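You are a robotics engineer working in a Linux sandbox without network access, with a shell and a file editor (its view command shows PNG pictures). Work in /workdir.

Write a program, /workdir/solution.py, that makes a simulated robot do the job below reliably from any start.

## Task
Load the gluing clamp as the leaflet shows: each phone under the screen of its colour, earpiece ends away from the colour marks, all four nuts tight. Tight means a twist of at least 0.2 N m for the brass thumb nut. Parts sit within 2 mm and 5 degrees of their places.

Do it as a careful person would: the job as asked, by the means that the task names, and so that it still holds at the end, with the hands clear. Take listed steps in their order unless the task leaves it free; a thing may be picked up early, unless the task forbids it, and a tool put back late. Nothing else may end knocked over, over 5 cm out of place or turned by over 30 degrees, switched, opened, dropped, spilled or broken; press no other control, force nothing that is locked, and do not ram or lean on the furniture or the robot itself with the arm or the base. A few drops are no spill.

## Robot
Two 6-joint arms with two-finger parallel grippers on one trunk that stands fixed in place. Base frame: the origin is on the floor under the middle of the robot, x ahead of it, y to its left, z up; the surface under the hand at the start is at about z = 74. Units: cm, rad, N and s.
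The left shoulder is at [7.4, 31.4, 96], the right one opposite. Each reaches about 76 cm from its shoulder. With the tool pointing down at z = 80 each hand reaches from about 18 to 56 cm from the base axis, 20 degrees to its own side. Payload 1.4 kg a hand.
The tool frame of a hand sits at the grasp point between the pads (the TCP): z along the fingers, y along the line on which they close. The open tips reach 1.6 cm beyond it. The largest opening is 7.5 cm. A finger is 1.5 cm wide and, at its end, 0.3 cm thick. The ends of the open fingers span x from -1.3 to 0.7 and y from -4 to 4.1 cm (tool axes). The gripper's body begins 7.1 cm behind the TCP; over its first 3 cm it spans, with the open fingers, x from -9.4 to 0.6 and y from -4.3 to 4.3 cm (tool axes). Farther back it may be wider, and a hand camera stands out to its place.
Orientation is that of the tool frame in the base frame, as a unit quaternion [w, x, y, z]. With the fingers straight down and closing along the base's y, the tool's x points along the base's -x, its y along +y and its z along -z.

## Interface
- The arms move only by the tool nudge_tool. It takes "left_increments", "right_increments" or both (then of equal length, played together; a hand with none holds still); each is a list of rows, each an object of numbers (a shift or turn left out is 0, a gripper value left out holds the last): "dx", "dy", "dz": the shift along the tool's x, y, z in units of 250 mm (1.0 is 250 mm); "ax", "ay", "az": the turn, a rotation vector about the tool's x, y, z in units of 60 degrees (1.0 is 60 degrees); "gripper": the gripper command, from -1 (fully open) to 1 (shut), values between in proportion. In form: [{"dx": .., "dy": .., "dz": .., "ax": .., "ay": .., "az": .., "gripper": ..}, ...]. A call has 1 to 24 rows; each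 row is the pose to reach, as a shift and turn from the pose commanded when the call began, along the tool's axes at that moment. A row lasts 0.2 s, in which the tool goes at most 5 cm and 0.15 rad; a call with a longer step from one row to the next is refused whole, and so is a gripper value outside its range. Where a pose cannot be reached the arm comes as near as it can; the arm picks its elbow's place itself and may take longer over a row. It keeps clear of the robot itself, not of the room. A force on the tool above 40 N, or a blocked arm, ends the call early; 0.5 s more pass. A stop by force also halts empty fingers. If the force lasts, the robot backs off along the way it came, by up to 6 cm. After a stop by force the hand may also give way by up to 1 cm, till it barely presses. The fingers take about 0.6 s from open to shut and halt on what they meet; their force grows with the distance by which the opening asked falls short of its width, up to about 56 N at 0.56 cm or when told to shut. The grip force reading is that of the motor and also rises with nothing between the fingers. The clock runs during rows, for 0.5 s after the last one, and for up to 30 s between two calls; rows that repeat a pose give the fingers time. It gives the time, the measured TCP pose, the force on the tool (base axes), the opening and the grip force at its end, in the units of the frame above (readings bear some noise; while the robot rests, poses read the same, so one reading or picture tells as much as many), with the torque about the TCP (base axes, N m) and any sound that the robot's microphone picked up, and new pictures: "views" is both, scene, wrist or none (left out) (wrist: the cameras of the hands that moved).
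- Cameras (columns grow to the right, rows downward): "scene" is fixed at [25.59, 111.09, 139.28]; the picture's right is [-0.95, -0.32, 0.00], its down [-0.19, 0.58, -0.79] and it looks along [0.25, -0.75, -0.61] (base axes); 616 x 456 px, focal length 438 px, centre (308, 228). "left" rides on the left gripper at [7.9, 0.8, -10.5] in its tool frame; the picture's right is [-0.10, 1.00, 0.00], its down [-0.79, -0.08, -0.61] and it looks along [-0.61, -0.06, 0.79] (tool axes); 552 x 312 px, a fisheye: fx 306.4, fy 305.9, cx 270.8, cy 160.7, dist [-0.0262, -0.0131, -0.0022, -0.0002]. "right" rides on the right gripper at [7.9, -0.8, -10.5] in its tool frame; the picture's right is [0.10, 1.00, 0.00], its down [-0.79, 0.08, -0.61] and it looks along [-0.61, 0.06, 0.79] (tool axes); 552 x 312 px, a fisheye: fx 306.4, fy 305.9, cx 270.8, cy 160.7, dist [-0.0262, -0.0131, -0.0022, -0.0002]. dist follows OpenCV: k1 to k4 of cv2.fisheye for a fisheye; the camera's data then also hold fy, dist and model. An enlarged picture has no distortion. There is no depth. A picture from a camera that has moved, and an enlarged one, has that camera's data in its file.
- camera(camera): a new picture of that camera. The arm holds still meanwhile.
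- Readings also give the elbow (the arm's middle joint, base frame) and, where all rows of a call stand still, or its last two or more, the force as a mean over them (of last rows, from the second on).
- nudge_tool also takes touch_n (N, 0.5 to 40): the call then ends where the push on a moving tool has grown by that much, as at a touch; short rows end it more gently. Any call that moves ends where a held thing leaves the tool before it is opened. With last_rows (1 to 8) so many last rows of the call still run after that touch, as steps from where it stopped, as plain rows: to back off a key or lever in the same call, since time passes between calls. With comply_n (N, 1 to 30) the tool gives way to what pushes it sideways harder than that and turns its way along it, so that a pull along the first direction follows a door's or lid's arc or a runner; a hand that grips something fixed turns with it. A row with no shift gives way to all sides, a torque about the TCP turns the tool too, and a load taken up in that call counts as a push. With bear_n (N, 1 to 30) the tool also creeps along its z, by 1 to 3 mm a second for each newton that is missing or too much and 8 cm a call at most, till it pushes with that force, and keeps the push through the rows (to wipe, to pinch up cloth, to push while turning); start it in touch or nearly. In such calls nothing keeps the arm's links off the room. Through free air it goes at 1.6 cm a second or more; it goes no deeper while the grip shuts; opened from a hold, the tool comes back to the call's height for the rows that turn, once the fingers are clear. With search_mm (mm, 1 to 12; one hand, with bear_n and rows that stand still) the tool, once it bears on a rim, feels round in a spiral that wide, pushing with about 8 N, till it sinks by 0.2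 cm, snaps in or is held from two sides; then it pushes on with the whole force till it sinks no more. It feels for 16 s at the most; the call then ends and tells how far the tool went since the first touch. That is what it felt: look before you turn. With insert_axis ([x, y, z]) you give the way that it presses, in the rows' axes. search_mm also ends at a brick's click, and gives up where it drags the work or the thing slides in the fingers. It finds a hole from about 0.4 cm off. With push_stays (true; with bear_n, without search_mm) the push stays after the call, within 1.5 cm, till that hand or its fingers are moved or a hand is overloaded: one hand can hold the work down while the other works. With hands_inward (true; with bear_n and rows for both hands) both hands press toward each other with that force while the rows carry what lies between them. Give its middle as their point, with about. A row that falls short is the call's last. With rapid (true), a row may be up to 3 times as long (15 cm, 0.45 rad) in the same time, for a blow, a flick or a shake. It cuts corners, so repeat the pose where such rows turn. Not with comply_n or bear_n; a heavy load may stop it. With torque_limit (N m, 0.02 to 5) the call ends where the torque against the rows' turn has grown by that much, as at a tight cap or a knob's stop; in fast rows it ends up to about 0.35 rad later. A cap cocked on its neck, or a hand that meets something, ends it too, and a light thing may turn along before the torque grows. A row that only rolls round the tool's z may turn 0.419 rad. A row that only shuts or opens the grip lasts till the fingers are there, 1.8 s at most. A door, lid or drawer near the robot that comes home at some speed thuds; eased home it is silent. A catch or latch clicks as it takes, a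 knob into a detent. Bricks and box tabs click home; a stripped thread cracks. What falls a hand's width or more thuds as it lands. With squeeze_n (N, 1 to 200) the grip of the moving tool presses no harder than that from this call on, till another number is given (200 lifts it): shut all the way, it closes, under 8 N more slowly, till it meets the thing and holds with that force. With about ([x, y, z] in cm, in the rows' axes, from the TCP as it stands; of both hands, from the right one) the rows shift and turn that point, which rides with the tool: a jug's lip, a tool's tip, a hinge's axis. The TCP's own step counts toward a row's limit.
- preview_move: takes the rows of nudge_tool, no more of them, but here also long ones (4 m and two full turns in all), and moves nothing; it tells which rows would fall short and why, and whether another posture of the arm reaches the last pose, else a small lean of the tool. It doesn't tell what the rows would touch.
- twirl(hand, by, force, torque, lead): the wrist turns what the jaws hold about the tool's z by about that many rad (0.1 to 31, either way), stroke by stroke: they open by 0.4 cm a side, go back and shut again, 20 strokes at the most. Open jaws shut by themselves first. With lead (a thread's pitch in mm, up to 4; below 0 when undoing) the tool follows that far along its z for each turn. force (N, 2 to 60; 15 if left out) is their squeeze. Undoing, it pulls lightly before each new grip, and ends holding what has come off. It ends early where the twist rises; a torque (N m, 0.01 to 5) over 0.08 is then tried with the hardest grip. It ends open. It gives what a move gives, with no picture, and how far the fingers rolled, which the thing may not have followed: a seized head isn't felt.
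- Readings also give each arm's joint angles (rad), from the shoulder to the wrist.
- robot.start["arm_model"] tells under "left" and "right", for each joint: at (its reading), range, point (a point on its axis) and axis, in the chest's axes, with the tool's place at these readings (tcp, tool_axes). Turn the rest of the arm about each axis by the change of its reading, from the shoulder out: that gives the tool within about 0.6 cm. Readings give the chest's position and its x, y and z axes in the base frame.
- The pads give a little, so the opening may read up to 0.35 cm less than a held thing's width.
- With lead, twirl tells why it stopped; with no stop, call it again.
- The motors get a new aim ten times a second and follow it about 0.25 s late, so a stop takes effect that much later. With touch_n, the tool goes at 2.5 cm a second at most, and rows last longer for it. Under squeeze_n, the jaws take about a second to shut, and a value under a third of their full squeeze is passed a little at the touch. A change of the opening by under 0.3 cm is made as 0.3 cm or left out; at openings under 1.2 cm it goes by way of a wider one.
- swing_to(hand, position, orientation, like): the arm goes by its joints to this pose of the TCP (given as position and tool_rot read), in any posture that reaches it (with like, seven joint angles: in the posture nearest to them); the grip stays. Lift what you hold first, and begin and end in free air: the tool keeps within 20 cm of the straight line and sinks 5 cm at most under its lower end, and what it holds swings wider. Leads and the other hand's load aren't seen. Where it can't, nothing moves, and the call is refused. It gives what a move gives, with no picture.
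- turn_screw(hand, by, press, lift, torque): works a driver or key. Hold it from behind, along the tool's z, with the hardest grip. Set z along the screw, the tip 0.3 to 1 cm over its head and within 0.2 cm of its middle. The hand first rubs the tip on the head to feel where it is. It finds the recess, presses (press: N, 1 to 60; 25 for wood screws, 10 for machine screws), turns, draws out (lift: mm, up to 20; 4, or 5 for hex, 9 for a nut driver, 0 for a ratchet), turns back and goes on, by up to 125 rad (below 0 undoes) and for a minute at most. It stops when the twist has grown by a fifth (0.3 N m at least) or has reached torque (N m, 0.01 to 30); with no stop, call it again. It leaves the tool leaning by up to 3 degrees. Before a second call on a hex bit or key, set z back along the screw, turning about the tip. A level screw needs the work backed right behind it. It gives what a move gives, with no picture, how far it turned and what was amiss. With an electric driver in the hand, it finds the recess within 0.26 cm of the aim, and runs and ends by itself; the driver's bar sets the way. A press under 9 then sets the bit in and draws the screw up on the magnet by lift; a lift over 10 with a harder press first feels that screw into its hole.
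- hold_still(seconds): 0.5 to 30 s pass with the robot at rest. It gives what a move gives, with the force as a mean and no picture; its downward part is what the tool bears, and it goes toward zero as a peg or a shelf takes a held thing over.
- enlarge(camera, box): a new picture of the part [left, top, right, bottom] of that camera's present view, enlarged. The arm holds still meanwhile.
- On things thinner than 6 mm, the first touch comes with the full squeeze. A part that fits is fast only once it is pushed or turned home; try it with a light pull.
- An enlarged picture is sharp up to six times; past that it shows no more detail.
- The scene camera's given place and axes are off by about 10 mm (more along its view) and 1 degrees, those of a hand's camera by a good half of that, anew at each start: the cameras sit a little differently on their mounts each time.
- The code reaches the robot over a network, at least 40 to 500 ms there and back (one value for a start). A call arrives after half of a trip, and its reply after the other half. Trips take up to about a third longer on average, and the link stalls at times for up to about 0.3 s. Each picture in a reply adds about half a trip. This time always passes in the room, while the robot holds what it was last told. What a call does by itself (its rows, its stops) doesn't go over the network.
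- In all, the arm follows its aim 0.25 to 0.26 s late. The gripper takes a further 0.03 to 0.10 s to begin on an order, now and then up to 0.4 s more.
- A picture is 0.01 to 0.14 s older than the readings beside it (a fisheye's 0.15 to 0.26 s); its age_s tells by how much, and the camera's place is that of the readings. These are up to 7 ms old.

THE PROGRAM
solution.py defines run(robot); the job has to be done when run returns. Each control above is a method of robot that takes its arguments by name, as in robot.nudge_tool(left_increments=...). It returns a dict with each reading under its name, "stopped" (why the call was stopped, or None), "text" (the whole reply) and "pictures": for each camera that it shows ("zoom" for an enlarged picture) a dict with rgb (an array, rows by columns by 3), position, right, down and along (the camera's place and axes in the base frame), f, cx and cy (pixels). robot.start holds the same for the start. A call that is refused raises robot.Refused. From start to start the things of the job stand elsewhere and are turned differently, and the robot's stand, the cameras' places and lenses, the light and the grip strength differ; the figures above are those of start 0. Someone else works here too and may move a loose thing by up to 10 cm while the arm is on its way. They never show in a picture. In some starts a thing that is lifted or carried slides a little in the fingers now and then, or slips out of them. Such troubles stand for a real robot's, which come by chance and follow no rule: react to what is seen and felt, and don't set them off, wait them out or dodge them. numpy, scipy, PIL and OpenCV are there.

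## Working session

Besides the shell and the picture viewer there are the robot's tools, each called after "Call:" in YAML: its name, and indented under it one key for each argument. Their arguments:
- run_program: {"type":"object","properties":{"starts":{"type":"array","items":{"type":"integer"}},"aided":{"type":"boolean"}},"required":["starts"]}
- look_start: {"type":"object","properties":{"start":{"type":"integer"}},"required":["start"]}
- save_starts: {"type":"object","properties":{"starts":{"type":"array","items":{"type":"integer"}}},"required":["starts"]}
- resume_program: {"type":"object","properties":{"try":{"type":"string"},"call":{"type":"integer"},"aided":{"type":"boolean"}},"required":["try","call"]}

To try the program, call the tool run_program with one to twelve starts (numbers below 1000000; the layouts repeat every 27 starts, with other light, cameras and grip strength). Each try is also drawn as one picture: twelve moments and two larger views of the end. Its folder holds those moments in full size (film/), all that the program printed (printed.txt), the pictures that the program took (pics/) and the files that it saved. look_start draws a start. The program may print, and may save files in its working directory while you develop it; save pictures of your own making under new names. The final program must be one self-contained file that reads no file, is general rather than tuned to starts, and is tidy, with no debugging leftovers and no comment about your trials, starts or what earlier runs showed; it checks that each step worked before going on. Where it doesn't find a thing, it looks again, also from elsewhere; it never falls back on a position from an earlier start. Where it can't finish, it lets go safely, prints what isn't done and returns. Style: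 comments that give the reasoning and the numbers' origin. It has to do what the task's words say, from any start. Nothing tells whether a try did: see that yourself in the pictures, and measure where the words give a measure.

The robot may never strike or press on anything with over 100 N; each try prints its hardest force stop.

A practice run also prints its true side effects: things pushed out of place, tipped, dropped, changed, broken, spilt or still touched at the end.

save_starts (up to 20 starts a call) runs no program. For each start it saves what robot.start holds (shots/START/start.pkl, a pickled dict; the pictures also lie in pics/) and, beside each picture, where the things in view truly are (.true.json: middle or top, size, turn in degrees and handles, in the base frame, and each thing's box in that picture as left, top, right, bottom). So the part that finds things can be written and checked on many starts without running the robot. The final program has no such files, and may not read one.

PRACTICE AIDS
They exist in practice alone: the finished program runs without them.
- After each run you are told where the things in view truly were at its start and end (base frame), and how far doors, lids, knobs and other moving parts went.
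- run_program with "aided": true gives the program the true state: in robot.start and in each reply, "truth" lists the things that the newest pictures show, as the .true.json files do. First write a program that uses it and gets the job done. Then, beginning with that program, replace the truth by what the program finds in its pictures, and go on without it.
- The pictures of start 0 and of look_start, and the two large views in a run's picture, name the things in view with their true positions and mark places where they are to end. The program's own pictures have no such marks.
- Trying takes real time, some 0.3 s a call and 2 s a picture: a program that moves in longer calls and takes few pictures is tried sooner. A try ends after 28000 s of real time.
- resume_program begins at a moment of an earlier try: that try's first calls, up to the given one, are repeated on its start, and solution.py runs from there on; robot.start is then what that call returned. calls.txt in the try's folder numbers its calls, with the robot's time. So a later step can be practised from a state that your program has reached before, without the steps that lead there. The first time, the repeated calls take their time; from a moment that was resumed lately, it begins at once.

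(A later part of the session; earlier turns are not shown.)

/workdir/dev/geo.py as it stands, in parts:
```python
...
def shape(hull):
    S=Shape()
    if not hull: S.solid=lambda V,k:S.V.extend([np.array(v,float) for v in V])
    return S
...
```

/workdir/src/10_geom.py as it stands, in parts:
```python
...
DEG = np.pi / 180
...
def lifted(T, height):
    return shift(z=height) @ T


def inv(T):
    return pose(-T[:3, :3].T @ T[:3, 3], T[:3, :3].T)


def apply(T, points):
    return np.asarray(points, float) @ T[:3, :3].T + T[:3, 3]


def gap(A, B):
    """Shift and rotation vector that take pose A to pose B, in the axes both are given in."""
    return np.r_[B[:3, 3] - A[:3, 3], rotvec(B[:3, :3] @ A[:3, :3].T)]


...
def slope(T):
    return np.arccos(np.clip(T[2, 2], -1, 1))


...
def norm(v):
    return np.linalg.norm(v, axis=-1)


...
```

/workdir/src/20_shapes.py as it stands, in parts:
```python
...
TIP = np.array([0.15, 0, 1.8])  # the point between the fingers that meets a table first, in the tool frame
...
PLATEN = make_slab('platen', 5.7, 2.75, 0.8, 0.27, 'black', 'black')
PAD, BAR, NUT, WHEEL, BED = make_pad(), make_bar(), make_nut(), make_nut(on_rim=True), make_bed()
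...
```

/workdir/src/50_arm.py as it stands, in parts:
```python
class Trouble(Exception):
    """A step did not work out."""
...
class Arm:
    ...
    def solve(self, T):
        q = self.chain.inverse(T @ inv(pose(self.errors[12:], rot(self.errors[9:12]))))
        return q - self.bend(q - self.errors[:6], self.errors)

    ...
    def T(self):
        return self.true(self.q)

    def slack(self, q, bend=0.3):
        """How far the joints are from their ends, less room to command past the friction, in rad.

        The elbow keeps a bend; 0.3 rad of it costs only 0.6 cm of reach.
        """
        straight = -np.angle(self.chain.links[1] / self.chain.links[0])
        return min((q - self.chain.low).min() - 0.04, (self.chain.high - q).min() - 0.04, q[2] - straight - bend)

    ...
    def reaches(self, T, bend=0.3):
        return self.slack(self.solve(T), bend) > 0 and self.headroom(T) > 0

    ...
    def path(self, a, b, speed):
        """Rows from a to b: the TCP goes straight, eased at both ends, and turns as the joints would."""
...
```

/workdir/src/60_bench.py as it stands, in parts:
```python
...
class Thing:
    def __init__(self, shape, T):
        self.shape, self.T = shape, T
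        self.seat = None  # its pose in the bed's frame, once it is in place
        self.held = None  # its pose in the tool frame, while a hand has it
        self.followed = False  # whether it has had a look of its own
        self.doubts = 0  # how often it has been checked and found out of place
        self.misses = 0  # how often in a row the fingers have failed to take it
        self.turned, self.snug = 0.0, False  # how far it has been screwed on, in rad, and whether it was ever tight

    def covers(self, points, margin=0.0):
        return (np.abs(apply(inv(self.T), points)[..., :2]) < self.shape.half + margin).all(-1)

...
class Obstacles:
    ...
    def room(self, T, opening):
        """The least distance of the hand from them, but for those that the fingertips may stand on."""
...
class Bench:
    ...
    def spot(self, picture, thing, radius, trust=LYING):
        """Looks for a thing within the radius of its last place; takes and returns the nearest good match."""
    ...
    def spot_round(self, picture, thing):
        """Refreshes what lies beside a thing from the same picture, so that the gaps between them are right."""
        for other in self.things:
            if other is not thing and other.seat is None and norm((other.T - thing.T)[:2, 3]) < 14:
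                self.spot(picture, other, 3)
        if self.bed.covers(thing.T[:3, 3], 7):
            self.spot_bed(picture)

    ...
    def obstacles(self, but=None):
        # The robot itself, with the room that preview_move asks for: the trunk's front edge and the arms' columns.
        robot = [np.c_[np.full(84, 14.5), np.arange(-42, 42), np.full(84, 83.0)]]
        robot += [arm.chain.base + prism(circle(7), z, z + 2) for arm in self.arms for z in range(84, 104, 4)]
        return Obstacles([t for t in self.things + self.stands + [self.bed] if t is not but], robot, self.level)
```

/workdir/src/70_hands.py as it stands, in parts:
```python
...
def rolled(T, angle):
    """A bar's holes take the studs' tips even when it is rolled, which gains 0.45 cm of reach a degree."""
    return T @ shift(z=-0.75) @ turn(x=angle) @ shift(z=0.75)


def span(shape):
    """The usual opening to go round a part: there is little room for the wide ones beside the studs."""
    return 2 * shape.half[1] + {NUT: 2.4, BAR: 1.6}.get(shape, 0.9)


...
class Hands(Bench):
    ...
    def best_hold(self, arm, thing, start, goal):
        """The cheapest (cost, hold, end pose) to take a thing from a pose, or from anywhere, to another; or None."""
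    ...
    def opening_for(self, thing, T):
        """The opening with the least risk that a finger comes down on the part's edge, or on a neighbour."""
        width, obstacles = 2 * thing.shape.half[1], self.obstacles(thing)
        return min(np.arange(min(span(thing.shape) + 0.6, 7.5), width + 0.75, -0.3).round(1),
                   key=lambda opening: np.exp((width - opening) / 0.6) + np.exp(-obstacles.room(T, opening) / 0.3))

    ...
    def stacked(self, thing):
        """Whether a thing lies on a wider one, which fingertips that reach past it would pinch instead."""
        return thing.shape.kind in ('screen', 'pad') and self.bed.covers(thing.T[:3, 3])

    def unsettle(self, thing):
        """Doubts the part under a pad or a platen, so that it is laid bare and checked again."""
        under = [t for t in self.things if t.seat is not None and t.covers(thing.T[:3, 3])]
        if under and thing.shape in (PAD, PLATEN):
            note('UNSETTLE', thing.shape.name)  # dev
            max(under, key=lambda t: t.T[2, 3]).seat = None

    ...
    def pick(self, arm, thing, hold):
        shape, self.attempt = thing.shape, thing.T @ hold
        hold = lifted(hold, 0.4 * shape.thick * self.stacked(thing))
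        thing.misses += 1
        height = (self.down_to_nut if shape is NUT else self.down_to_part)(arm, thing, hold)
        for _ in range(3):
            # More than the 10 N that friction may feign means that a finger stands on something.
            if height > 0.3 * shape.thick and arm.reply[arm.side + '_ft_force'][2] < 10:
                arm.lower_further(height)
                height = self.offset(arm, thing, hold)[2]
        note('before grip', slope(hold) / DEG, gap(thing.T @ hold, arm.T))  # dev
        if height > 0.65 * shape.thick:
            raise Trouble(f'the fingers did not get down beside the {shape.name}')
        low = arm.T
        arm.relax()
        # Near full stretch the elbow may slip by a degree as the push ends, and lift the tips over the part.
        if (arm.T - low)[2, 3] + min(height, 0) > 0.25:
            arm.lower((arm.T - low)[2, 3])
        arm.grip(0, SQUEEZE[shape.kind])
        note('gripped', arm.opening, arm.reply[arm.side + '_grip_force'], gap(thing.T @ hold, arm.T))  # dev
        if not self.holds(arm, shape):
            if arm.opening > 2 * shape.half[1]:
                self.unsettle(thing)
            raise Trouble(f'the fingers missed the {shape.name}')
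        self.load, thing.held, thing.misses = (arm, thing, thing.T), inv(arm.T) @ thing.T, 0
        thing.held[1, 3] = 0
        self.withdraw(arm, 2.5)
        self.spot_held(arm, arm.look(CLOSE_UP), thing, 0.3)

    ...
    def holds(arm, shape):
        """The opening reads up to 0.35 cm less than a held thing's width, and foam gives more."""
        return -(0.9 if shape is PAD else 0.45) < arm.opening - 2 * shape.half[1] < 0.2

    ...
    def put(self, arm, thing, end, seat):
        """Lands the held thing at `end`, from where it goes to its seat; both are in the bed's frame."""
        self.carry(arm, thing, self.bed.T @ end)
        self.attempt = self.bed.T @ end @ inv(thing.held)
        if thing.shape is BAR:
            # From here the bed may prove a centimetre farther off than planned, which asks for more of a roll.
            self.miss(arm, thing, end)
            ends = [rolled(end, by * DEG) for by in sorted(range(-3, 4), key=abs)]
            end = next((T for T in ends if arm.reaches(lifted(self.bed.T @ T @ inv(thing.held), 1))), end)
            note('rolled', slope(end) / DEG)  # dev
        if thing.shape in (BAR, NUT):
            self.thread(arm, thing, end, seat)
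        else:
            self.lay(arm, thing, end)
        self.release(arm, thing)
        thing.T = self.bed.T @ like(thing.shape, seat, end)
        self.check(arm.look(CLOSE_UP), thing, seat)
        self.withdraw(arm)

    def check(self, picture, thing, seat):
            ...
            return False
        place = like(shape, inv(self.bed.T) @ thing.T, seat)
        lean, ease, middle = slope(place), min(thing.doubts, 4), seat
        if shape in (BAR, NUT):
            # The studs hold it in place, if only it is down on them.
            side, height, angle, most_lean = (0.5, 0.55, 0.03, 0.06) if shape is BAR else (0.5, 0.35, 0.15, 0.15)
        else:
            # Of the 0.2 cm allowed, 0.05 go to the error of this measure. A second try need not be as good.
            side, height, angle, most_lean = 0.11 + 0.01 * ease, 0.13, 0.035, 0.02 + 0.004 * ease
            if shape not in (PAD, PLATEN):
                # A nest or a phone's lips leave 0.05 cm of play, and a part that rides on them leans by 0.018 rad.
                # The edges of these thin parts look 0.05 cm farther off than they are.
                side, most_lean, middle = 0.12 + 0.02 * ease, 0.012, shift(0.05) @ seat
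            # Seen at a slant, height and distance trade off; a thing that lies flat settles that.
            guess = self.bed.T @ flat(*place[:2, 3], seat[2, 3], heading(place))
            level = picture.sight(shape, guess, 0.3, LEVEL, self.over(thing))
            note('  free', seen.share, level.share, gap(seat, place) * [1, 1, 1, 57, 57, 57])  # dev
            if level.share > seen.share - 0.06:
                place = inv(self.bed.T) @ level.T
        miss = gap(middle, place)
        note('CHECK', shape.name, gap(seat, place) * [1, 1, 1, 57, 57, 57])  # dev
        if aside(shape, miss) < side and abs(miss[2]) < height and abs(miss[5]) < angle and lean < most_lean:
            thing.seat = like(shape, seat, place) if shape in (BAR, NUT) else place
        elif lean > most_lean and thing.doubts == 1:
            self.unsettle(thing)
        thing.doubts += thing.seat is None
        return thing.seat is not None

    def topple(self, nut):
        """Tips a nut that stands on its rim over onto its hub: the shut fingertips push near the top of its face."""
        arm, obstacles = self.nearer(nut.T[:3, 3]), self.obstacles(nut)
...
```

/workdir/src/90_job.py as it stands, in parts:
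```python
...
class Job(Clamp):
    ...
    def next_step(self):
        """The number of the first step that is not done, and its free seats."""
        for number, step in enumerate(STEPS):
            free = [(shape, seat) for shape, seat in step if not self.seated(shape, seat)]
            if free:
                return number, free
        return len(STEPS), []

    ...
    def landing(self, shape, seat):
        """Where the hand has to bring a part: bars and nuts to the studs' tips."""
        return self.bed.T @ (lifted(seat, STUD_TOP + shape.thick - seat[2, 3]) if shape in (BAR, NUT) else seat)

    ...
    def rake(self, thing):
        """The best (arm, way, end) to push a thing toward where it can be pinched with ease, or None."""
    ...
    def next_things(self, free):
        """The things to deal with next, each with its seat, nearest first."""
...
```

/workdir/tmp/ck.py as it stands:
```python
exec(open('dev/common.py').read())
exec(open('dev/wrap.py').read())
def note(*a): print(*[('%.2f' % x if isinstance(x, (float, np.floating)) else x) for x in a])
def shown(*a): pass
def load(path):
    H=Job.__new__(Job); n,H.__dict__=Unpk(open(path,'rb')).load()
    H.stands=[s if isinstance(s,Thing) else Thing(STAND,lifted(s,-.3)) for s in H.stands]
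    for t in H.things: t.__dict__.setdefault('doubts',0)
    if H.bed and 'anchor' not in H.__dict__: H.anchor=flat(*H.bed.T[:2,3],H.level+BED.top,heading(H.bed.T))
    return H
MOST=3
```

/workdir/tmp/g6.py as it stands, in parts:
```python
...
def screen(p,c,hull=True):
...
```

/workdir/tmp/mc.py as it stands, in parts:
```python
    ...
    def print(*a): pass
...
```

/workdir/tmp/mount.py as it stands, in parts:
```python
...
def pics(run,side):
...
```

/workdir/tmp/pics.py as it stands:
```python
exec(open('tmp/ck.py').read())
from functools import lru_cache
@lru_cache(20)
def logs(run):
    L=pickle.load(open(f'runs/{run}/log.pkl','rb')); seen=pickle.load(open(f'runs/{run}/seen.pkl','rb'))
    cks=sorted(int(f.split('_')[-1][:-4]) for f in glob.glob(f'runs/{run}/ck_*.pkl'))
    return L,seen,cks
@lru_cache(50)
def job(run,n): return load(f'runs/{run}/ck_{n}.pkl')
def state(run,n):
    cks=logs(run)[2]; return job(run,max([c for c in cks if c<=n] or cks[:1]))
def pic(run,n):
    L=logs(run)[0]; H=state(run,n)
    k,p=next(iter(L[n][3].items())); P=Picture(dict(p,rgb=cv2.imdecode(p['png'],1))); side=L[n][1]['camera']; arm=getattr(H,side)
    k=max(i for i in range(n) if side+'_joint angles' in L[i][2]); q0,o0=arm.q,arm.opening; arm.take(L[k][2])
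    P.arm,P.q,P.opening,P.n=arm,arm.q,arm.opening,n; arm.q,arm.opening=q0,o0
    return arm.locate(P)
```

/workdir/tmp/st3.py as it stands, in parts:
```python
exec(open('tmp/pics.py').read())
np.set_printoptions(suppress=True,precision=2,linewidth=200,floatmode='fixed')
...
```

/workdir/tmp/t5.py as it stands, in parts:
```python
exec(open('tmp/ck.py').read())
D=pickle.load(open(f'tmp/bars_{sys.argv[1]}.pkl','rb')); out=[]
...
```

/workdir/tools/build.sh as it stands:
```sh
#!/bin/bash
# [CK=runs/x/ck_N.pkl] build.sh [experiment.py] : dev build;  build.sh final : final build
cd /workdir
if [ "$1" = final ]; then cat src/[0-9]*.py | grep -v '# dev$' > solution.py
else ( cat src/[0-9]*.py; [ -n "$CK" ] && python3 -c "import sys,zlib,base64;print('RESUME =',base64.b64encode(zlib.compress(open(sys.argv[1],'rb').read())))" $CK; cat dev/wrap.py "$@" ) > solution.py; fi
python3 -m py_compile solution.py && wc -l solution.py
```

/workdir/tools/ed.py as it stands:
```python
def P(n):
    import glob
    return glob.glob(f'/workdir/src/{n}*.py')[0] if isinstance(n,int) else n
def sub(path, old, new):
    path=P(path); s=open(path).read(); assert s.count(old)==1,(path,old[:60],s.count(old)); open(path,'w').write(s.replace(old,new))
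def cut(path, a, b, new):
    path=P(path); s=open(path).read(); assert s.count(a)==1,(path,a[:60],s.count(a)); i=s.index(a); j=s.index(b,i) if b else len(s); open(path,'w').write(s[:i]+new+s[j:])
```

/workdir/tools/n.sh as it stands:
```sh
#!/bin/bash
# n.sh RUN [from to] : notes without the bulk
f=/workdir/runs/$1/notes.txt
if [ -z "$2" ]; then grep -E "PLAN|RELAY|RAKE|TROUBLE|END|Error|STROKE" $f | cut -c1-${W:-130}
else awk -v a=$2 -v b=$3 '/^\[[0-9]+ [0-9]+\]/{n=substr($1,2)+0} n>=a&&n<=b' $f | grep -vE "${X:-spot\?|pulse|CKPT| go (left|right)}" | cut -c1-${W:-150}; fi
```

```bash
cd /workdir; cat > tmp/e32.py <<'E'
import sys; sys.path.insert(0,'tools')
from ed import *
sub(70,'''        elif lean > most_lean and thing.doubts == 1:
            self.unsettle(thing)
        thing.doubts += thing.seat is None
''','''        thing.doubts += thing.seat is None
        if shape in (PAD, PLATEN) and lean > most_lean and thing.doubts == 2:
            self.unsettle(thing)
            raise Trouble(f'the {shape.name} does not lie flat')
''')
sub(70,'''            ends = [rolled(end, by * DEG) for by in sorted(range(-3, 4), key=abs)]
            end = next((T for T in ends if arm.reaches(lifted(self.bed.T @ T @ inv(thing.held), 1))), end)
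''','''            end = max((rolled(end, by * DEG) for by in (0, 1, -1, 2, -2)),
                      key=lambda T: min(arm.slack(arm.solve(lifted(self.bed.T @ T @ inv(thing.held), 1))), 0))
''')
sub('tmp/ck.py',"t.__dict__.setdefault('doubts',0)","[t.__dict__.setdefault(k,0) for k in ('doubts','misses','snug')]")
E
python3 tmp/e32.py; for f in runs/030_*/notes.txt runs/029_*/notes.txt; do awk '/PLAN|RELAY/{p=($0~/ pad /); s=$0} /gripped/&&p{printf "%s ", $4}' $f; done; echo; X="spot\?|pulse|CKPT| go (left|right)|hop" W=140 tools/n.sh 030_start25 585 625 | grep -E "PLAN|grip|TROUBLE|CHECK|lower"; grep -E "TROUBLE|PLAN|RELAY" runs/030_start14/notes.txt | tail -22 | cut -c1-150
```

```text
4.97 5.00 5.00 5.00 5.00 5.00 5.00 5.04 5.04 5.00 5.04 5.02 5.02 5.00 5.05 5.02 4.95 4.99 4.99 4.99 4.96 4.99 5.00 4.98 5.00 5.00 5.02 5.02 5.02 5.02 4.99 4.99 4.99 4.99 4.99 4.99 4.99 5.79 4.97 4.99 5.01 4.99 5.03 5.03 4.99 5.02 5.02 4.99 5.02 5.01 5.01 5.01 5.02 5.00 5.00 5.07 5.03 5.03 5.03 5.00 5.00 5.00 4.99 5.02 4.98 4.98 5.02 4.98 5.01 4.98 5.01 4.99 5.02 4.96 
[585 909] PLAN pad [56.82  2.23 77.35] to [ 0.00 -8.40  1.72] hold [-0.54  0.00  0.85] 29.00 roll 0.22
[588 910] CHECK pad [ 0.38 -0.14  0.01 -0.02 -0.08  0.02]
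[593 920] lower 1.50 4.04 [-0.51  0.26 -1.78  0.02  0.03 -0.00] [-4.2, 4.0, 1.7]
[594 920] before grip 151.00 [-0.06 -0.05 -0.05 -0.01 -0.00  0.00]
[596 923] lower 0.36 3.08 [-0.11  0.03 -0.54  0.00  0.01 -0.00] [-5.4, 4.0, 1.7]
[597 925] gripped 5.79 6.80 [-0.03 -0.13 -0.24 -0.00 -0.00 -0.00]
[597 925] TROUBLE the fingers missed the pad
[599 929] PLAN pad [56.82  2.41 77.18] to [ 0.00 -8.40  1.72] hold [-5.04  0.00  0.85] 29.00 roll 0.55
[602 934] CHECK pad [ 0.43 -0.40  0.10 -1.59 -0.14  0.29]
[614 960] lower 1.36 3.84 [-0.39  0.19 -1.35  0.01  0.02 -0.00] [-1.8, 1.6, 1.2]
[615 960] before grip 151.00 [-0.04 -0.16  0.21 -0.01 -0.00  0.01]
[617 963] gripped 4.97 7.30 [-0.01 -0.24  0.35 -0.01 -0.00  0.01]
[772 1361] TROUBLE the left arm does not reach [60.40 13.90 82.40]
[785 1386] PLAN bar [39.34 15.51 75.31] to [3.60 0.00 3.52] hold [-0.26  0.00  0.75] 29.00 roll 7.20
[787 1393] PLAN bar [31.81  9.93 76.18] to [3.60 0.00 3.52] hold [-0.26  0.00  0.75] 29.00 roll 7.20
[797 1413] TROUBLE the bar was not where it had been seen
[801 1419] PLAN bar [45.12 20.18 75.03] to [3.60 0.00 3.52] hold [-0.26  0.00  0.75] 29.00 roll 7.20
[813 1440] TROUBLE the fingers did not get down beside the bar
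[817 1449] PLAN bar [45.29 19.66 74.85] to [3.60 0.00 3.52] hold [-3.26  0.00  0.75] 29.00 roll 8.19
[825 1465] TROUBLE the fingers did not get down beside the bar
[829 1474] PLAN bar [45.32 20.00 74.92] to [3.60 0.00 3.52] hold [1.26 0.00 0.75] 29.00 roll 7.20
[840 1494] TROUBLE the fingers did not get down beside the bar
[845 1505] PLAN bar [44.94 19.38 74.97] to [3.60 0.00 3.52] hold [0.26 0.00 0.75] 29.00 roll 7.20
[855 1524] TROUBLE the fingers did not get down beside the bar
[860 1535] PLAN bar [44.92 19.34 75.01] to [3.60 0.00 3.52] hold [-1.26  0.00  0.75] 29.00 roll 7.20
[872 1558] TROUBLE the fingers did not get down beside the bar
[877 1569] PLAN bar [45.34 20.03 74.92] to [3.60 0.00 3.52] hold [3.26 0.00 0.75] 29.00 roll 8.19
[887 1588] TROUBLE the fingers did not get down beside the bar
[892 1599] RELAY left bar [44.97 19.66 74.92] to [43.38 24.00 75.31] -90.01 hold [-3.65  0.00  0.87] 16.00
[900 1615] TROUBLE the fingers did not get down beside the bar
[904 1624] RELAY left bar [45.36 20.05 75.00] to [43.38 24.00 75.31] 89.99 hold [2.65 0.00 0.87] 16.00
[915 1646] TROUBLE the fingers did not get down beside the bar
[920 1657] RELAY left bar [45.01 19.70 75.03] to [43.38 24.00 75.31] 89.99 hold [-1.65  0.00  0.87] 16.00
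[932 1680] TROUBLE the fingers did not get down beside the bar
```

```bash
cd /workdir; cat > tmp/e33.py <<'E'
import sys; sys.path.insert(0,'tools')
from ed import *
sub(60,'''        self.doubts = 0  # how often it has been checked and found out of place
''','''        self.doubts, self.leans = 0, 0  # how often it has been checked and found out of place, and found leaning
''')
sub(70,'''0.13, 0.035, 0.02 + 0.004 * ease
''','''0.13, 0.035, 0.02 if thing.leans < 2 else 0.035
''')
sub(70,'''        thing.doubts += thing.seat is None
        if shape in (PAD, PLATEN) and lean > most_lean and thing.doubts == 2:
''','''        thing.doubts, thing.leans = thing.doubts + (thing.seat is None), thing.leans + (lean > most_lean)
        if shape in (PAD, PLATEN) and lean > most_lean and thing.leans == 2:
''')
sub(70,'''        if not self.holds(arm, shape):
            if arm.opening > 2 * shape.half[1]:
                self.unsettle(thing)
            raise''','''        # In the grip a pad is 0.2 cm narrower than at rest, and than the narrowest screen.
        if shape is PAD and self.stacked(thing) and arm.opening > 2 * shape.half[1] - 0.08:
            self.unsettle(thing)
            raise Trouble('the fingers met the screen under a pad')
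        if not self.holds(arm, shape):
            raise''')
sub(70,'''        """Doubts the part under a pad or a platen, so that it is laid bare and checked again."""
        under = [t for t in self.things if t.seat is not None and t.covers(thing.T[:3, 3])]
        if under and thing.shape in (PAD, PLATEN):
''','''        """Doubts the part under a thing, so that it is laid bare and checked again."""
        under = [t for t in self.things if t.seat is not None and t.covers(thing.T[:3, 3])]
        if under:
''')
sub('tmp/ck.py',"'misses','snug'","'misses','snug','leans'")
E
python3 tmp/e33.py; tools/build.sh; cat > tmp/t31.py <<'E'
exec(open('tmp/pics.py').read())
import time
def trial(run,n,misses):
    L=logs(run)[0]; H=load(f'runs/{run}/ck_{n}.pkl')
    k=next(i for i in range(n+1,n+6) if L[i][0]=='camera')
    num,free=H.next_step(); pairs=H.next_things(free)
    P=pic(run,k)
    thing=min((t for t,_ in pairs),key=lambda t:norm((t.T-P.hand[0][1])[:2,3]))
    seat=next(s for t,s in pairs if t is thing)
    w=H.best_hold(H.left,thing,thing.T,H.landing(thing.shape,seat))
    print(run,n,k,thing.shape.name,thing.T[:3,3],'cost',w and w[0])
    hold=w[1]; op=H.opening_for(thing,thing.T@hold); print(' room',H.obstacles(thing).room(thing.T@hold,op),op)
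    g=globals(); g['note']=lambda *a: a[0] in('  spot','  bed') and print('   ',*[np.round(x,2) if isinstance(x,(float,np.ndarray)) else x for x in a])
    t0=time.time(); H.spot(P,thing,13); H.spot_round(P,thing)
    op=H.opening_for(thing,thing.T@hold)
    print(' room after',H.obstacles(thing).room(thing.T@hold,span(thing.shape)),H.obstacles(thing).room(thing.T@hold,op),op,'t',time.time()-t0)
    for t,s in pairs:
        w=H.best_hold(H.left,t,t.T,H.landing(t.shape,s)); print('  replan',t.shape.name,w and (round(w[0],2),w[1][:3,3].round(1),round(H.obstacles(t).room(t.T@w[1],span(t.shape)),2)))
    if misses:
        t0=time.time(); r=H.rake(thing); print('  rake',r and (gap(thing.T,thing.T@r[2]),apply(r[1][0],TIP)),time.time()-t0)
for n in (817,829,845): trial('030_start14',n,n==829)
E
timeout 550 python3 tmp/t31.py;  grep -E "TROUBLE|PLAN|RELAY" runs/030_start19/notes.txt | head -22 | cut -c1-150
```

```text
2535 solution.py
030_start14 817 819 bar [45.29 19.66 74.85] cost 10.74261046452665
 room 0.7280702373493844 3.8
      spot bar 0.99 0.99 0.54 153 [0.17 0.28 0.23 0.01 0.00 0.00]
      spot nut 0.92 0.83 1.0 107 [ 0.18  0.09  0.01  0.00  0.00 -0.00]
      bed 0.8 454 [-0.86  0.27 -0.17  0.01 -0.01 -0.00] [0.01 0.03 0.01] [ 0.14  0.21 -0.02 -0.00  0.01  0.00]
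 room after 0.01636656326615782 0.22825694421545473 3.2 t 2.2184791564941406
  replan bar (np.float64(10.01), array([-3.30,  0.00,  0.70]), np.float64(0.02))
030_start14 829 832 bar [45.32 20.00 74.92] cost 10.717505050101819
 room 0.7699465892374131 3.5
      spot bar 0.96 0.99 0.57 150 [-0.32 -0.09  0.02  0.01 -0.00 -0.00]
      spot nut 0.97 0.85 1.0 114 [-0.32 -0.40 -0.02 -0.00  0.00  0.00]
      bed 0.75 361 [-1.36 -0.16 -0.20  0.02 -0.01 -0.00] [0.02 0.02 0.02] [-0.43 -0.25 -0.05  0.01  0.01 -0.00]
 room after -0.1988743653577174 0.08106363464228261 3.2 t 1.8143746852874756
  replan bar (np.float64(10.25), array([-2.40,  0.00,  0.80]), np.float64(-0.04))
  rake (array([-0.76,  0.34,  0.01,  0.00, -0.00,  0.10]), array([11.50, -2.38, -0.80])) 9.348024368286133
030_start14 845 848 bar [44.94 19.38 74.97] cost 11.728000395454757
 room 0.8086543751857911 4.1
      spot bar 0.94 0.97 0.59 159 [ 0.03  0.29  0.10 -0.00 -0.01 -0.01]
      spot nut 0.97 0.83 1.0 114 [-0.38 -0.39  0.02  0.00  0.00  0.00]
      bed 0.72 369 [-1.40 -0.18 -0.17  0.02 -0.01 -0.01] [0.02 0.02 0.02] [-0.44 -0.17 -0.02  0.01  0.01 -0.00]
 room after -0.12492071925295223 0.12051669076641369 3.2 t 1.8949406147003174
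  replan bar (np.float64(10.31), array([-2.40,  0.00,  0.80]), np.float64(-0.03))
[46 164] PLAN gold phone [31.01 30.68 74.66] to [0.00 0.00 0.62] hold [-1.15  0.00  1.18] 0.00 roll 0.00
[48 167] PLAN gold phone [29.36 33.26 74.92] to [0.00 0.00 0.62] hold [-1.15  0.00  1.18] 0.00 roll 0.00
[57 180] TROUBLE the fingers did not get down beside the gold phone
[59 185] PLAN blue phone [39.81 54.33 74.87] to [ 0.00 -8.40  0.62] hold [-1.15  0.00  1.15] 16.00 roll 0.00
[96 241] PLAN gold phone [29.26 33.38 74.92] to [0.00 0.00 0.62] hold [-3.15  0.00  1.18] 0.00 roll 0.34
[106 258] TROUBLE the fingers did not get down beside the gold phone
[110 266] PLAN gold phone [29.26 33.41 74.93] to [0.00 0.00 0.62] hold [0.35 0.00 1.15] 16.00 roll 0.34
[121 283] TROUBLE the fingers did not get down beside the gold phone
[125 291] PLAN gold phone [29.29 33.31 74.98] to [0.00 0.00 0.62] hold [0.85 0.00 1.18] 0.00 roll 0.34
[133 303] TROUBLE the fingers did not get down beside the gold phone
[137 311] PLAN gold phone [29.28 33.30 74.93] to [0.00 0.00 0.62] hold [-1.40  0.00  1.18] 8.00 roll 0.34
[148 328] TROUBLE the fingers did not get down beside the gold phone
[152 336] PLAN gold phone [29.30 33.34 74.95] to [0.00 0.00 0.62] hold [2.35 0.00 1.18] 0.00 roll 0.34
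[166 369] TROUBLE the fingers did not get down beside the gold phone
[170 377] PLAN gold phone [29.24 33.39 74.85] to [0.00 0.00 0.62] hold [-3.65  0.00  1.18] 0.00 roll 0.34
[178 405] TROUBLE the fingers did not get down beside the gold phone
[182 413] PLAN white phone [31.28 39.79 74.52] to [0.00 8.40 0.62] hold [-1.40  0.00  1.18] 8.00 roll 0.34
[233 488] PLAN gold phone [29.28 33.28 74.97] to [0.00 0.00 0.62] hold [1.63 0.00 1.10] 23.00 roll 0.24
[269 544] PLAN gold phone [45.10  9.24 76.30] to [0.00 0.00 0.62] hold [-1.15  0.00  1.18] 0.00 roll 0.22
[274 551] PLAN white screen [ 30.03 -11.66  75.13] to [0.00 8.40 0.92] hold [-1.65  0.00  1.50] 0.00 roll 0.31
[317 621] RELAY right blue screen [ 29.80 -20.73  75.27] to [ 29.93 -11.39  75.35] -1.17 hold [-1.15  0.00  1.50] 0.00
[336 656] PLAN blue screen [ 29.94 -11.37  75.39] to [ 0.00 -8.40  0.92] hold [-1.40  0.00  1.50] 8.00 roll 0.23
```

```bash
cd /workdir; cat > tmp/e34.py <<'E'
import sys; sys.path.insert(0,'tools')
from ed import *
sub(70,'''            end = max((rolled(end, by * DEG) for by in (0, 1, -1, 2, -2)),
''','''            ends = [rolled(end, by * DEG) for by in sorted(range(-4, 5), key=abs)]
            end = max((T for T in ends if slope(T) < 11.5 * DEG),
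''')
E
python3 tmp/e34.py; tools/build.sh; sed -i "s/^for n in (817.*/for n in (96,110,137): trial('030_start19',n,n==110)/" tmp/t31.py; timeout 550 python3 tmp/t31.py
```

```text
2536 solution.py
030_start19 96 98 gold phone [29.26 33.38 74.92] cost 0.9882086852160855
 room 1.6522933148139196 7.4
      spot gold phone 0.95 0.97 1.0 292 [ 0.06 -0.06  0.07 -0.00  0.00 -0.00]
      spot white phone 0.81 0.9 0.56 147 [ 0.08  0.09  0.30 -0.00 -0.00 -0.00]
      spot nut 0.96 1.0 0.98 132 [ 0.05 -0.06  0.09 -0.01 -0.00  0.00]
 room after 0.11772848718493423 0.11772848718493423 6.8 t 0.6006157398223877
  replan gold phone (np.float64(2.43), array([-3.20,  0.00,  1.20]), np.float64(0.12))
  replan white phone (np.float64(2.2), array([-1.40,  0.00,  1.20]), np.float64(-0.01))
030_start19 110 112 gold phone [29.26 33.41 74.93] cost 1.0685633256663083
 room 1.9452591083218933 7.4
      spot gold phone 0.97 0.96 0.98 492 [ 0.14 -0.09  0.05  0.00 -0.00 -0.01]
      spot white phone 0.78 0.94 0.79 187 [ 0.09  0.05  0.40 -0.01 -0.01 -0.01]
 room after -0.007965694801196577 -0.007965694801196577 6.8 t 0.6311304569244385
  replan gold phone (np.float64(2.97), array([-0.20,  0.00,  1.20]), np.float64(-0.0))
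  replan white phone (np.float64(2.26), array([-1.40,  0.00,  1.20]), np.float64(-0.02))
  rake (array([-3.98, -0.73, -0.01,  0.00,  0.00, -0.50]), array([ 7.50,  0.00, -0.42])) 2.779249429702759
030_start19 137 139 gold phone [29.28 33.30 74.93] cost 2.328704214326802
 room 1.8565884381053164 7.4
      spot gold phone 0.97 0.96 1.0 510 [ 0.10  0.02  0.03  0.00  0.00 -0.00]
      spot white phone 0.7 0.91 0.6 135 [ 0.11  0.12  0.27 -0.00  0.00  0.00]
      spot nut 0.94 1.0 0.73 85 [ 0.10 -0.07 -0.01 -0.01  0.01 -0.00]
 room after 0.0843041272934939 0.0843041272934939 6.8 t 0.7039730548858643
  replan gold phone (np.float64(3.76), array([-1.90,  0.00,  1.20]), np.float64(0.09))
  replan white phone (np.float64(2.12), array([-1.40,  0.00,  1.20]), np.float64(0.0))
```

```bash
cd /workdir; for r in 15 16 21 18 20 24 22; do echo "== $r"; grep -E "TROUBLE|RAKE|TOPPLE" runs/030_start$r/notes.txt | cut -c1-130; done
```

```text
== 15
[405 671] TROUBLE the pad does not lie between the fingers as planned
[461 760] TROUBLE the fingers did not get down beside the platen
== 16
[738 1233] TROUBLE the nut does not lie between the fingers as planned
[752 1270] TROUBLE the nut does not lie between the fingers as planned
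[760 1286] TROUBLE the nut does not lie between the fingers as planned
[768 1302] TROUBLE the nut does not lie between the fingers as planned
== 21
[862 1618] TROUBLE the nut does not go onto its studs
[913 1714] TROUBLE the nut does not lie between the fingers as planned
== 18
[164 386] RAKE left blue phone [43.66 74.97 75.39] 125.42 by [-6.52 -4.64 -0.04  0.00  0.00  0.00] from [ 0.00 -4.40 -0.42] 9 34.0
[500 896] RAKE left pad [58.62 72.61 75.39] 3.39 by [-1.00 -7.31 -0.11  0.01 -0.40 26.68] from [ 0.00  3.90 -0.60] 9 43.00
[703 1230] RAKE right platen [ 57.60 -14.43  74.99] 104.60 by [-3.87 -1.01  0.01  0.00  0.00  0.00] from [-0.00 -4.05 -0.60] 5 23.
[876 1524] TROUBLE the left arm does not reach [60.70 27.20 82.80]
== 20
[661 1168] TROUBLE the left arm stopped: stopped in row 5 (left hand): the held thing left the tool; the commanded pose is now the
== 24
== 22
[426 801] TROUBLE the right arm stopped: stopped in row 8 (right hand): the held thing left the tool; the commanded pose is now th
```

```bash
cd /workdir; grep -n "self.top" -B6 -A3 src/20_shapes.py | head -50; X="spot\?|pulse|CKPT|hop" W=150 tools/n.sh 030_start16 728 790 | head -70
```

```text
6-    """What a thing looks like. Its origin is the middle of its top face, u runs along it, w up."""
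7-
8-    def __init__(self, name, half, thick, period=2 * np.pi):
9-        self.name, self.half, self.thick, self.period = name, np.array(half), thick, period
10-        self.kind = name.split()[-1]
11-        # Height of the top face over the table as laid out: the mat is 0.4 thick, a screen's stand 0.85.
12:        self.top = thick + (1.25 if self.kind == 'screen' else 0.4)
13-        self.solids, self.lines, self.patches = [], [], []
14-        a, b = half
15-        skin = circle(a, 16) if period == 0 else np.vstack([frame(a - 0.1, b - 0.1, 0.2, 0.5), grid(-a, a, -b, b, 1.0)])
[728 1218]   held 0.98 1.00 82 [-0.06  0.00  0.03 -0.01 -0.01 -0.00] [0.04 0.01 0.06]
[728 1218]   bed 0.83 342 [-0.08  0.02  0.01 -0.00  0.00  0.00] [0.01 0.01 0.03] [-0.08  0.02  0.01 -0.01 -0.00  0.00]
[728 1218] miss [-0.05 -0.02 -0.63 -0.02  0.30 -0.24]
[731 1220]   spot nut 0.95 1.00 1.00 123 [ 0.01 -0.02  0.23  0.01  0.01 -0.00]
[731 1220]   bed 0.81 355 [ 0.08  0.01  0.06  0.00 -0.00  0.00] [0.01 0.01 0.02] [ 0.08  0.01  0.07 -0.00 -0.01  0.00]
[731 1220] CHECK nut [-0.05 -0.02  0.17  0.44  0.87  0.00]
[732 1223] go left [-0.08  0.63  1.48  1.06  1.60 -0.08] miss [ 0.13  0.38 -0.92  0.64  0.02  0.01] [ 0.18 -0.06  0.13]
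[732 1223] direct cost 2.37
[732 1223] PLAN nut [21.68 29.57 75.52] to [ -3.60 -13.30   5.70] hold [ 0.20 -0.11  0.75] 30.00 roll 0.00
[733 1227] go left [ 0.40  0.42  2.30  0.82  1.89 -0.06] miss [ 0.14 -0.19  0.08  0.20 -0.46 -0.19] [-0.12 -0.11  0.06]
[734 1227]   spot nut 0.99 1.00 1.00 109 [-0.04 -0.04  0.34 -0.18  0.07 -0.04]
[735 1230] go left [ 0.30  0.43  2.33  0.73  1.77 -0.26] miss [-0.16  0.08 -0.06 -0.18 -0.08 -0.32] [ 0.08  0.02 -0.06]
[736 1230]   spot nut 0.95 1.00 1.00 113 [-0.02  0.08 -0.19 -0.21 -0.12 -0.02]
[737 1233] go left [ 0.19  0.35  2.50  0.47  1.63 -0.43] miss [ 0.10 -0.41 -0.02 -0.04  0.05 -0.09] [ 0.17 -0.04  0.09]
[738 1233]   spot nut 0.85 1.00 1.00 117 [-0.04  0.06  0.21  0.19 -0.17  0.07]
[738 1233] TROUBLE the nut does not lie between the fingers as planned
[740 1238] go left [ 0.19  0.02  2.37  0.92  1.63 -0.43] miss [-0.02 -0.16 -0.50  0.08  0.13  0.04] [ 0.31 -0.01  0.17]
[741 1241] go left [ 0.26  0.68  1.32  1.14  1.59 -0.06] miss [-0.17  0.31 -0.32  0.03 -0.14 -0.29] [ 0.12  0.07 -0.09]
[742 1241]   bed 0.83 812 [-0.17 -0.33 -0.17  0.00  0.01 -0.00] [0.01 0.01 0.02] [-0.17 -0.33 -0.10 -0.00  0.00 -0.00]
[742 1241] INSPECT platen 0.73 0.60 0.47 46 [ 0.00  0.02 -0.00 -0.00  0.01 -0.09]
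[742 1241] INSPECT platen 0.97 0.70 0.49 71 [-0.02 -0.06 -0.00  0.01 -0.01 -0.06]
[742 1241] INSPECT platen 0.77 0.44 0.56 57 [-0.08 -0.03  0.00 -0.00 -0.01  0.95]
[742 1241] direct cost inf
[742 1241] RELAY left nut [21.58 29.67 75.87] to [33.07 11.47 75.65] -74.51 hold [0.62 0.00 0.60] 50.00
[743 1246] go left [ 0.02  0.44  2.21  0.91  1.58 -0.05] miss [-0.22 -0.33  0.18 -0.00 -0.13 -0.17] [-0.04  0.04  0.07]
[744 1246]   spot nut 0.98 1.00 1.00 123 [ 0.04  0.02 -0.26 -0.06  0.36 -0.04]
[744 1246] direct cost 0.93
[744 1246] PLAN nut [21.61 29.69 75.61] to [ -3.60 -13.30   5.70] hold [ 0.01 -0.02  0.77] 20.00 roll 0.00
[745 1253] go left [ 0.42  0.15  2.52  0.64  1.79 -0.70] miss [ 0.10  0.50 -0.41 -0.08 -0.53  0.03] [ 0.11 -0.23 -0.11]
[746 1253]   spot nut 0.95 1.00 1.00 126 [-0.01 -0.11  0.29  0.09 -0.33  0.02]
[746 1253] direct cost inf
[746 1253] RELAY left nut [21.60 29.59 75.90] to [33.07 11.47 75.65] -74.51 hold [0.62 0.00 0.60] 50.00
[747 1260] go left [ 0.05  0.47  2.18  0.94  1.61 -0.03] miss [ 0.04 -0.20  0.11  0.09 -0.01  0.27] [-0.05 -0.03  0.07]
[748 1260]   spot nut 0.95 1.00 1.00 124 [ 0.04  0.03 -0.43 -0.15  0.25 -0.09]
[748 1260] direct cost 1.42
[748 1260] PLAN nut [21.64 29.62 75.47] to [ -3.60 -13.30   5.70] hold [ 0.11 -0.20  0.75] 30.00 roll 0.00
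[749 1267] go left [ 0.49  0.22  2.49  0.64  1.85 -0.66] miss [ 0.10 -0.04 -0.16  0.20 -0.55 -0.07] [-0.03 -0.17 -0.01]
[750 1267]   spot nut 0.82 1.00 1.00 112 [ 0.04 -0.20 -0.50 -0.19 -0.00 -0.03]
[751 1270] go left [ 0.37  0.20  2.59  0.46  1.70 -0.84] miss [-0.32 -0.44 -0.07  0.33 -0.10 -0.12] [0.06 0.05 0.14]
[752 1270] TROUBLE the nut does not lie between the fingers as planned
[754 1274] go left [ 0.36 -0.07  2.45  0.86  1.70 -0.85] miss [ 0.10 -0.55 -0.13  0.03  0.12 -0.08] [ 0.17 -0.05  0.18]
[755 1278] go left [ 0.26  0.68  1.32  1.14  1.59 -0.06] miss [ 0.02  0.01  0.08 -0.27 -0.02 -0.31] [ 0.07 -0.01 -0.06]
[756 1278]   bed 0.81 785 [-0.09 -0.07 -0.17  0.00  0.01  0.00] [0.01 0.01 0.02] [ 0.08  0.27 -0.10 -0.00 -0.00  0.01]
[756 1278] INSPECT platen 0.68 0.59 0.48 43 [-0.01  0.03  0.00  0.00  0.00 -0.00]
[756 1278] INSPECT platen 0.99 0.74 0.48 72 [-0.01 -0.05 -0.00  0.01 -0.01  0.04]
[756 1278] INSPECT platen 0.70 0.48 0.56 57 [ 0.01 -0.00 -0.00  0.00 -0.00  0.14]
[756 1278] direct cost 2.01
[756 1278] PLAN nut [21.68 29.41 74.96] to [ -3.60 -13.30   5.70] hold [ 0.16 -0.16  0.75] 30.00 roll 0.00
[757 1282] go left [ 0.26  0.18  2.49  0.66  1.62 -0.72] miss [ 0.26 -0.21  0.62 -0.46 -0.28  0.29] [-0.25 -0.11 -0.12]
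[758 1282]   spot nut 0.74 1.00 1.00 99 [ 0.18 -0.16 -0.34  0.10  0.14 -0.02]
[759 1286] go left [ 0.31  0.43  2.37  0.68  1.67 -0.67] miss [ 0.22  0.18 -0.36 -0.27 -0.32  0.32] [ 0.23 -0.25 -0.10]
[760 1286] TROUBLE the nut does not lie between the fingers as planned
[762 1290] go left [ 0.32  0.18  2.27  1.02  1.66 -0.67] miss [-0.10 -0.28 -0.01 -0.11 -0.01 -0.15] [0.10 0.01 0.05]
[763 1293] go left [ 0.26  0.68  1.32  1.14  1.59 -0.06] miss [ 0.03 -0.12  0.46 -0.34  0.06  0.19] [-0.08 -0.00 -0.11]
[764 1293]   bed 0.82 801 [-0.10 -0.07 -0.15  0.00  0.01  0.00] [0.01 0.01 0.02] [-0.02 -0.00 -0.08 -0.00 -0.00 -0.00]
[764 1293] INSPECT platen 0.68 0.59 0.48 46 [ 0.00  0.02 -0.00 -0.00  0.01 -0.15]
[764 1293] INSPECT platen 0.99 0.72 0.48 71 [-0.02 -0.06 -0.00  0.01 -0.00 -0.02]
[764 1293] INSPECT platen 0.82 0.45 0.56 62 [-0.05 -0.01  0.00 -0.00 -0.02  0.77]
[764 1293] direct cost 2.70
[764 1293] PLAN nut [21.85 29.26 74.62] to [ -3.60 -13.30   5.70] hold [ 0.00 -0.02  0.77] 20.00 roll 0.00
[765 1299] go left [ 0.37  0.08  2.61  0.53  1.68 -1.11] miss [-0.22  0.30 -0.02 -0.18 -0.30 -0.28] [-0.00 -0.01 -0.11]
[766 1299]   spot nut 0.58 0.98 1.00 75 [-0.18 -0.00  0.22  0.17 -0.16  0.03]
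[767 1302] go left [ 0.55  0.19  2.68  0.30  1.90 -0.89] miss [-0.01  0.20 -0.30  0.49 -0.50 -0.12] [-0.07 -0.09 -0.04]
[768 1302] TROUBLE the nut does not lie between the fingers as planned
[770 1307] go left [ 0.55 -0.12  2.54  0.76  1.89 -0.89] miss [-0.15 -0.64 -0.14  0.40 -0.01 -0.23] [0.06 0.03 0.22]
[771 1311] go left [ 0.26  0.68  1.32  1.14  1.59 -0.06] miss [ 0.01  0.02  0.15 -0.07  0.23  0.03] [-0.04  0.07 -0.07]
[772 1311]   bed 0.82 800 [-0.10 -0.11 -0.15  0.00  0.01  0.00] [0.01 0.01 0.02] [ 0.00 -0.04 -0.08 -0.00 -0.00  0.00]
[772 1311] INSPECT platen 0.73 0.54 0.48 48 [-0.00  0.02 -0.00 -0.00  0.01 -0.23]
[772 1311] INSPECT platen 0.97 0.79 0.48 71 [-0.01 -0.06 -0.00  0.01 -0.00 -0.03]
[772 1311] INSPECT platen 0.68 0.48 0.56 55 [ 0.00 -0.02  0.00  0.00 -0.01  0.36]
```

```bash
cd /workdir; python3 tools/ov.py 030_start16 4 1.0 734 736 738 744 746 750 752 758 760 766 768 774 >/dev/null; X="spot\?|pulse|CKPT|hop| go |INSPECT|bed " W=150 tools/n.sh 030_start16 772 812 | head -40
```

```text
[772 1311] direct cost 1.89
[772 1311] PLAN nut [21.67 29.25 74.85] to [ -3.60 -13.30   5.70] hold [0.23 0.00 0.75] 30.00 roll 0.00
[774 1316]   spot nut 0.98 1.00 1.00 123 [-0.07  0.34  0.77 -0.05 -0.16  0.01]
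[776 1319]   spot nut 0.92 1.00 1.00 88 [ 0.01  0.04  0.12  0.01 -0.00  0.00]
[778 1322]   spot nut 0.66 0.72 1.00 81 [ 0.03 -0.03 -0.03  0.04 -0.22  0.03]
[778 1322]   down to nut [-0.04 -0.05  0.17]
[778 1322] before grip 150.00 [ 0.13 -0.02  0.20 -0.04  0.22 -0.04]
[780 1327] gripped 2.39 16.70 [ 0.08  0.02  0.25 -0.04  0.22 -0.04]
[782 1329]   held 0.95 1.00 70 [-0.12  0.01  0.14 -0.01  0.02 -0.00] [0.03 0.02 0.06]
[782 1329] carry at 84.53 84.53
[784 1334]   held 0.92 0.84 68 [-0.00  0.01  0.05 -0.02  0.00 -0.00] [0.01 0.01 0.07]
[784 1334] miss [ 0.35  0.26  2.17 -0.97 -0.08 -0.09]
[793 1350]   held 0.96 0.92 72 [-0.00  0.01  0.02 -0.02  0.00  0.00] [0.01 0.01 0.07]
[793 1350] miss [ 0.13 -0.15  0.54 -0.25 -0.87 -0.11]
[798 1359]   held 0.91 0.87 63 [ 0.00  0.00 -0.01 -0.01  0.01 -0.00] [0.01 0.01 0.07]
[798 1359] miss [ 0.34 -0.21  1.09 -0.60 -0.96  0.03]
[807 1370]   held 0.94 0.85 65 [ 0.00  0.00 -0.01 -0.01  0.01 -0.00] [0.01 0.01 0.07]
[807 1370] miss [ 0.31 -0.10  1.21 -0.71 -0.86  0.06]
[808 1373] lower 2.01 4.80 [-0.45  0.01 -1.24 -0.01  0.05  0.01] [-5.0, 1.0, 3.2]
[809 1378] wiggle 0.60 [-0.21  0.04  0.03 -0.33  1.37  0.46]
[810 1378]   held 0.97 0.92 68 [-0.01  0.00  0.04 -0.01  0.00 -0.00] [0.01 0.01 0.07]
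[810 1378] miss [-0.40  0.03  0.11 -1.87  3.09  1.17]
[811 1381] lower 0.91 3.19 [-0.02  0.01 -0.01 -0.02  0.02  0.01] [-3.8, 1.3, 4.8]
[812 1386] wiggle 0.90 [-0.78 -0.36 -0.64  0.36  2.45 -0.58]
```

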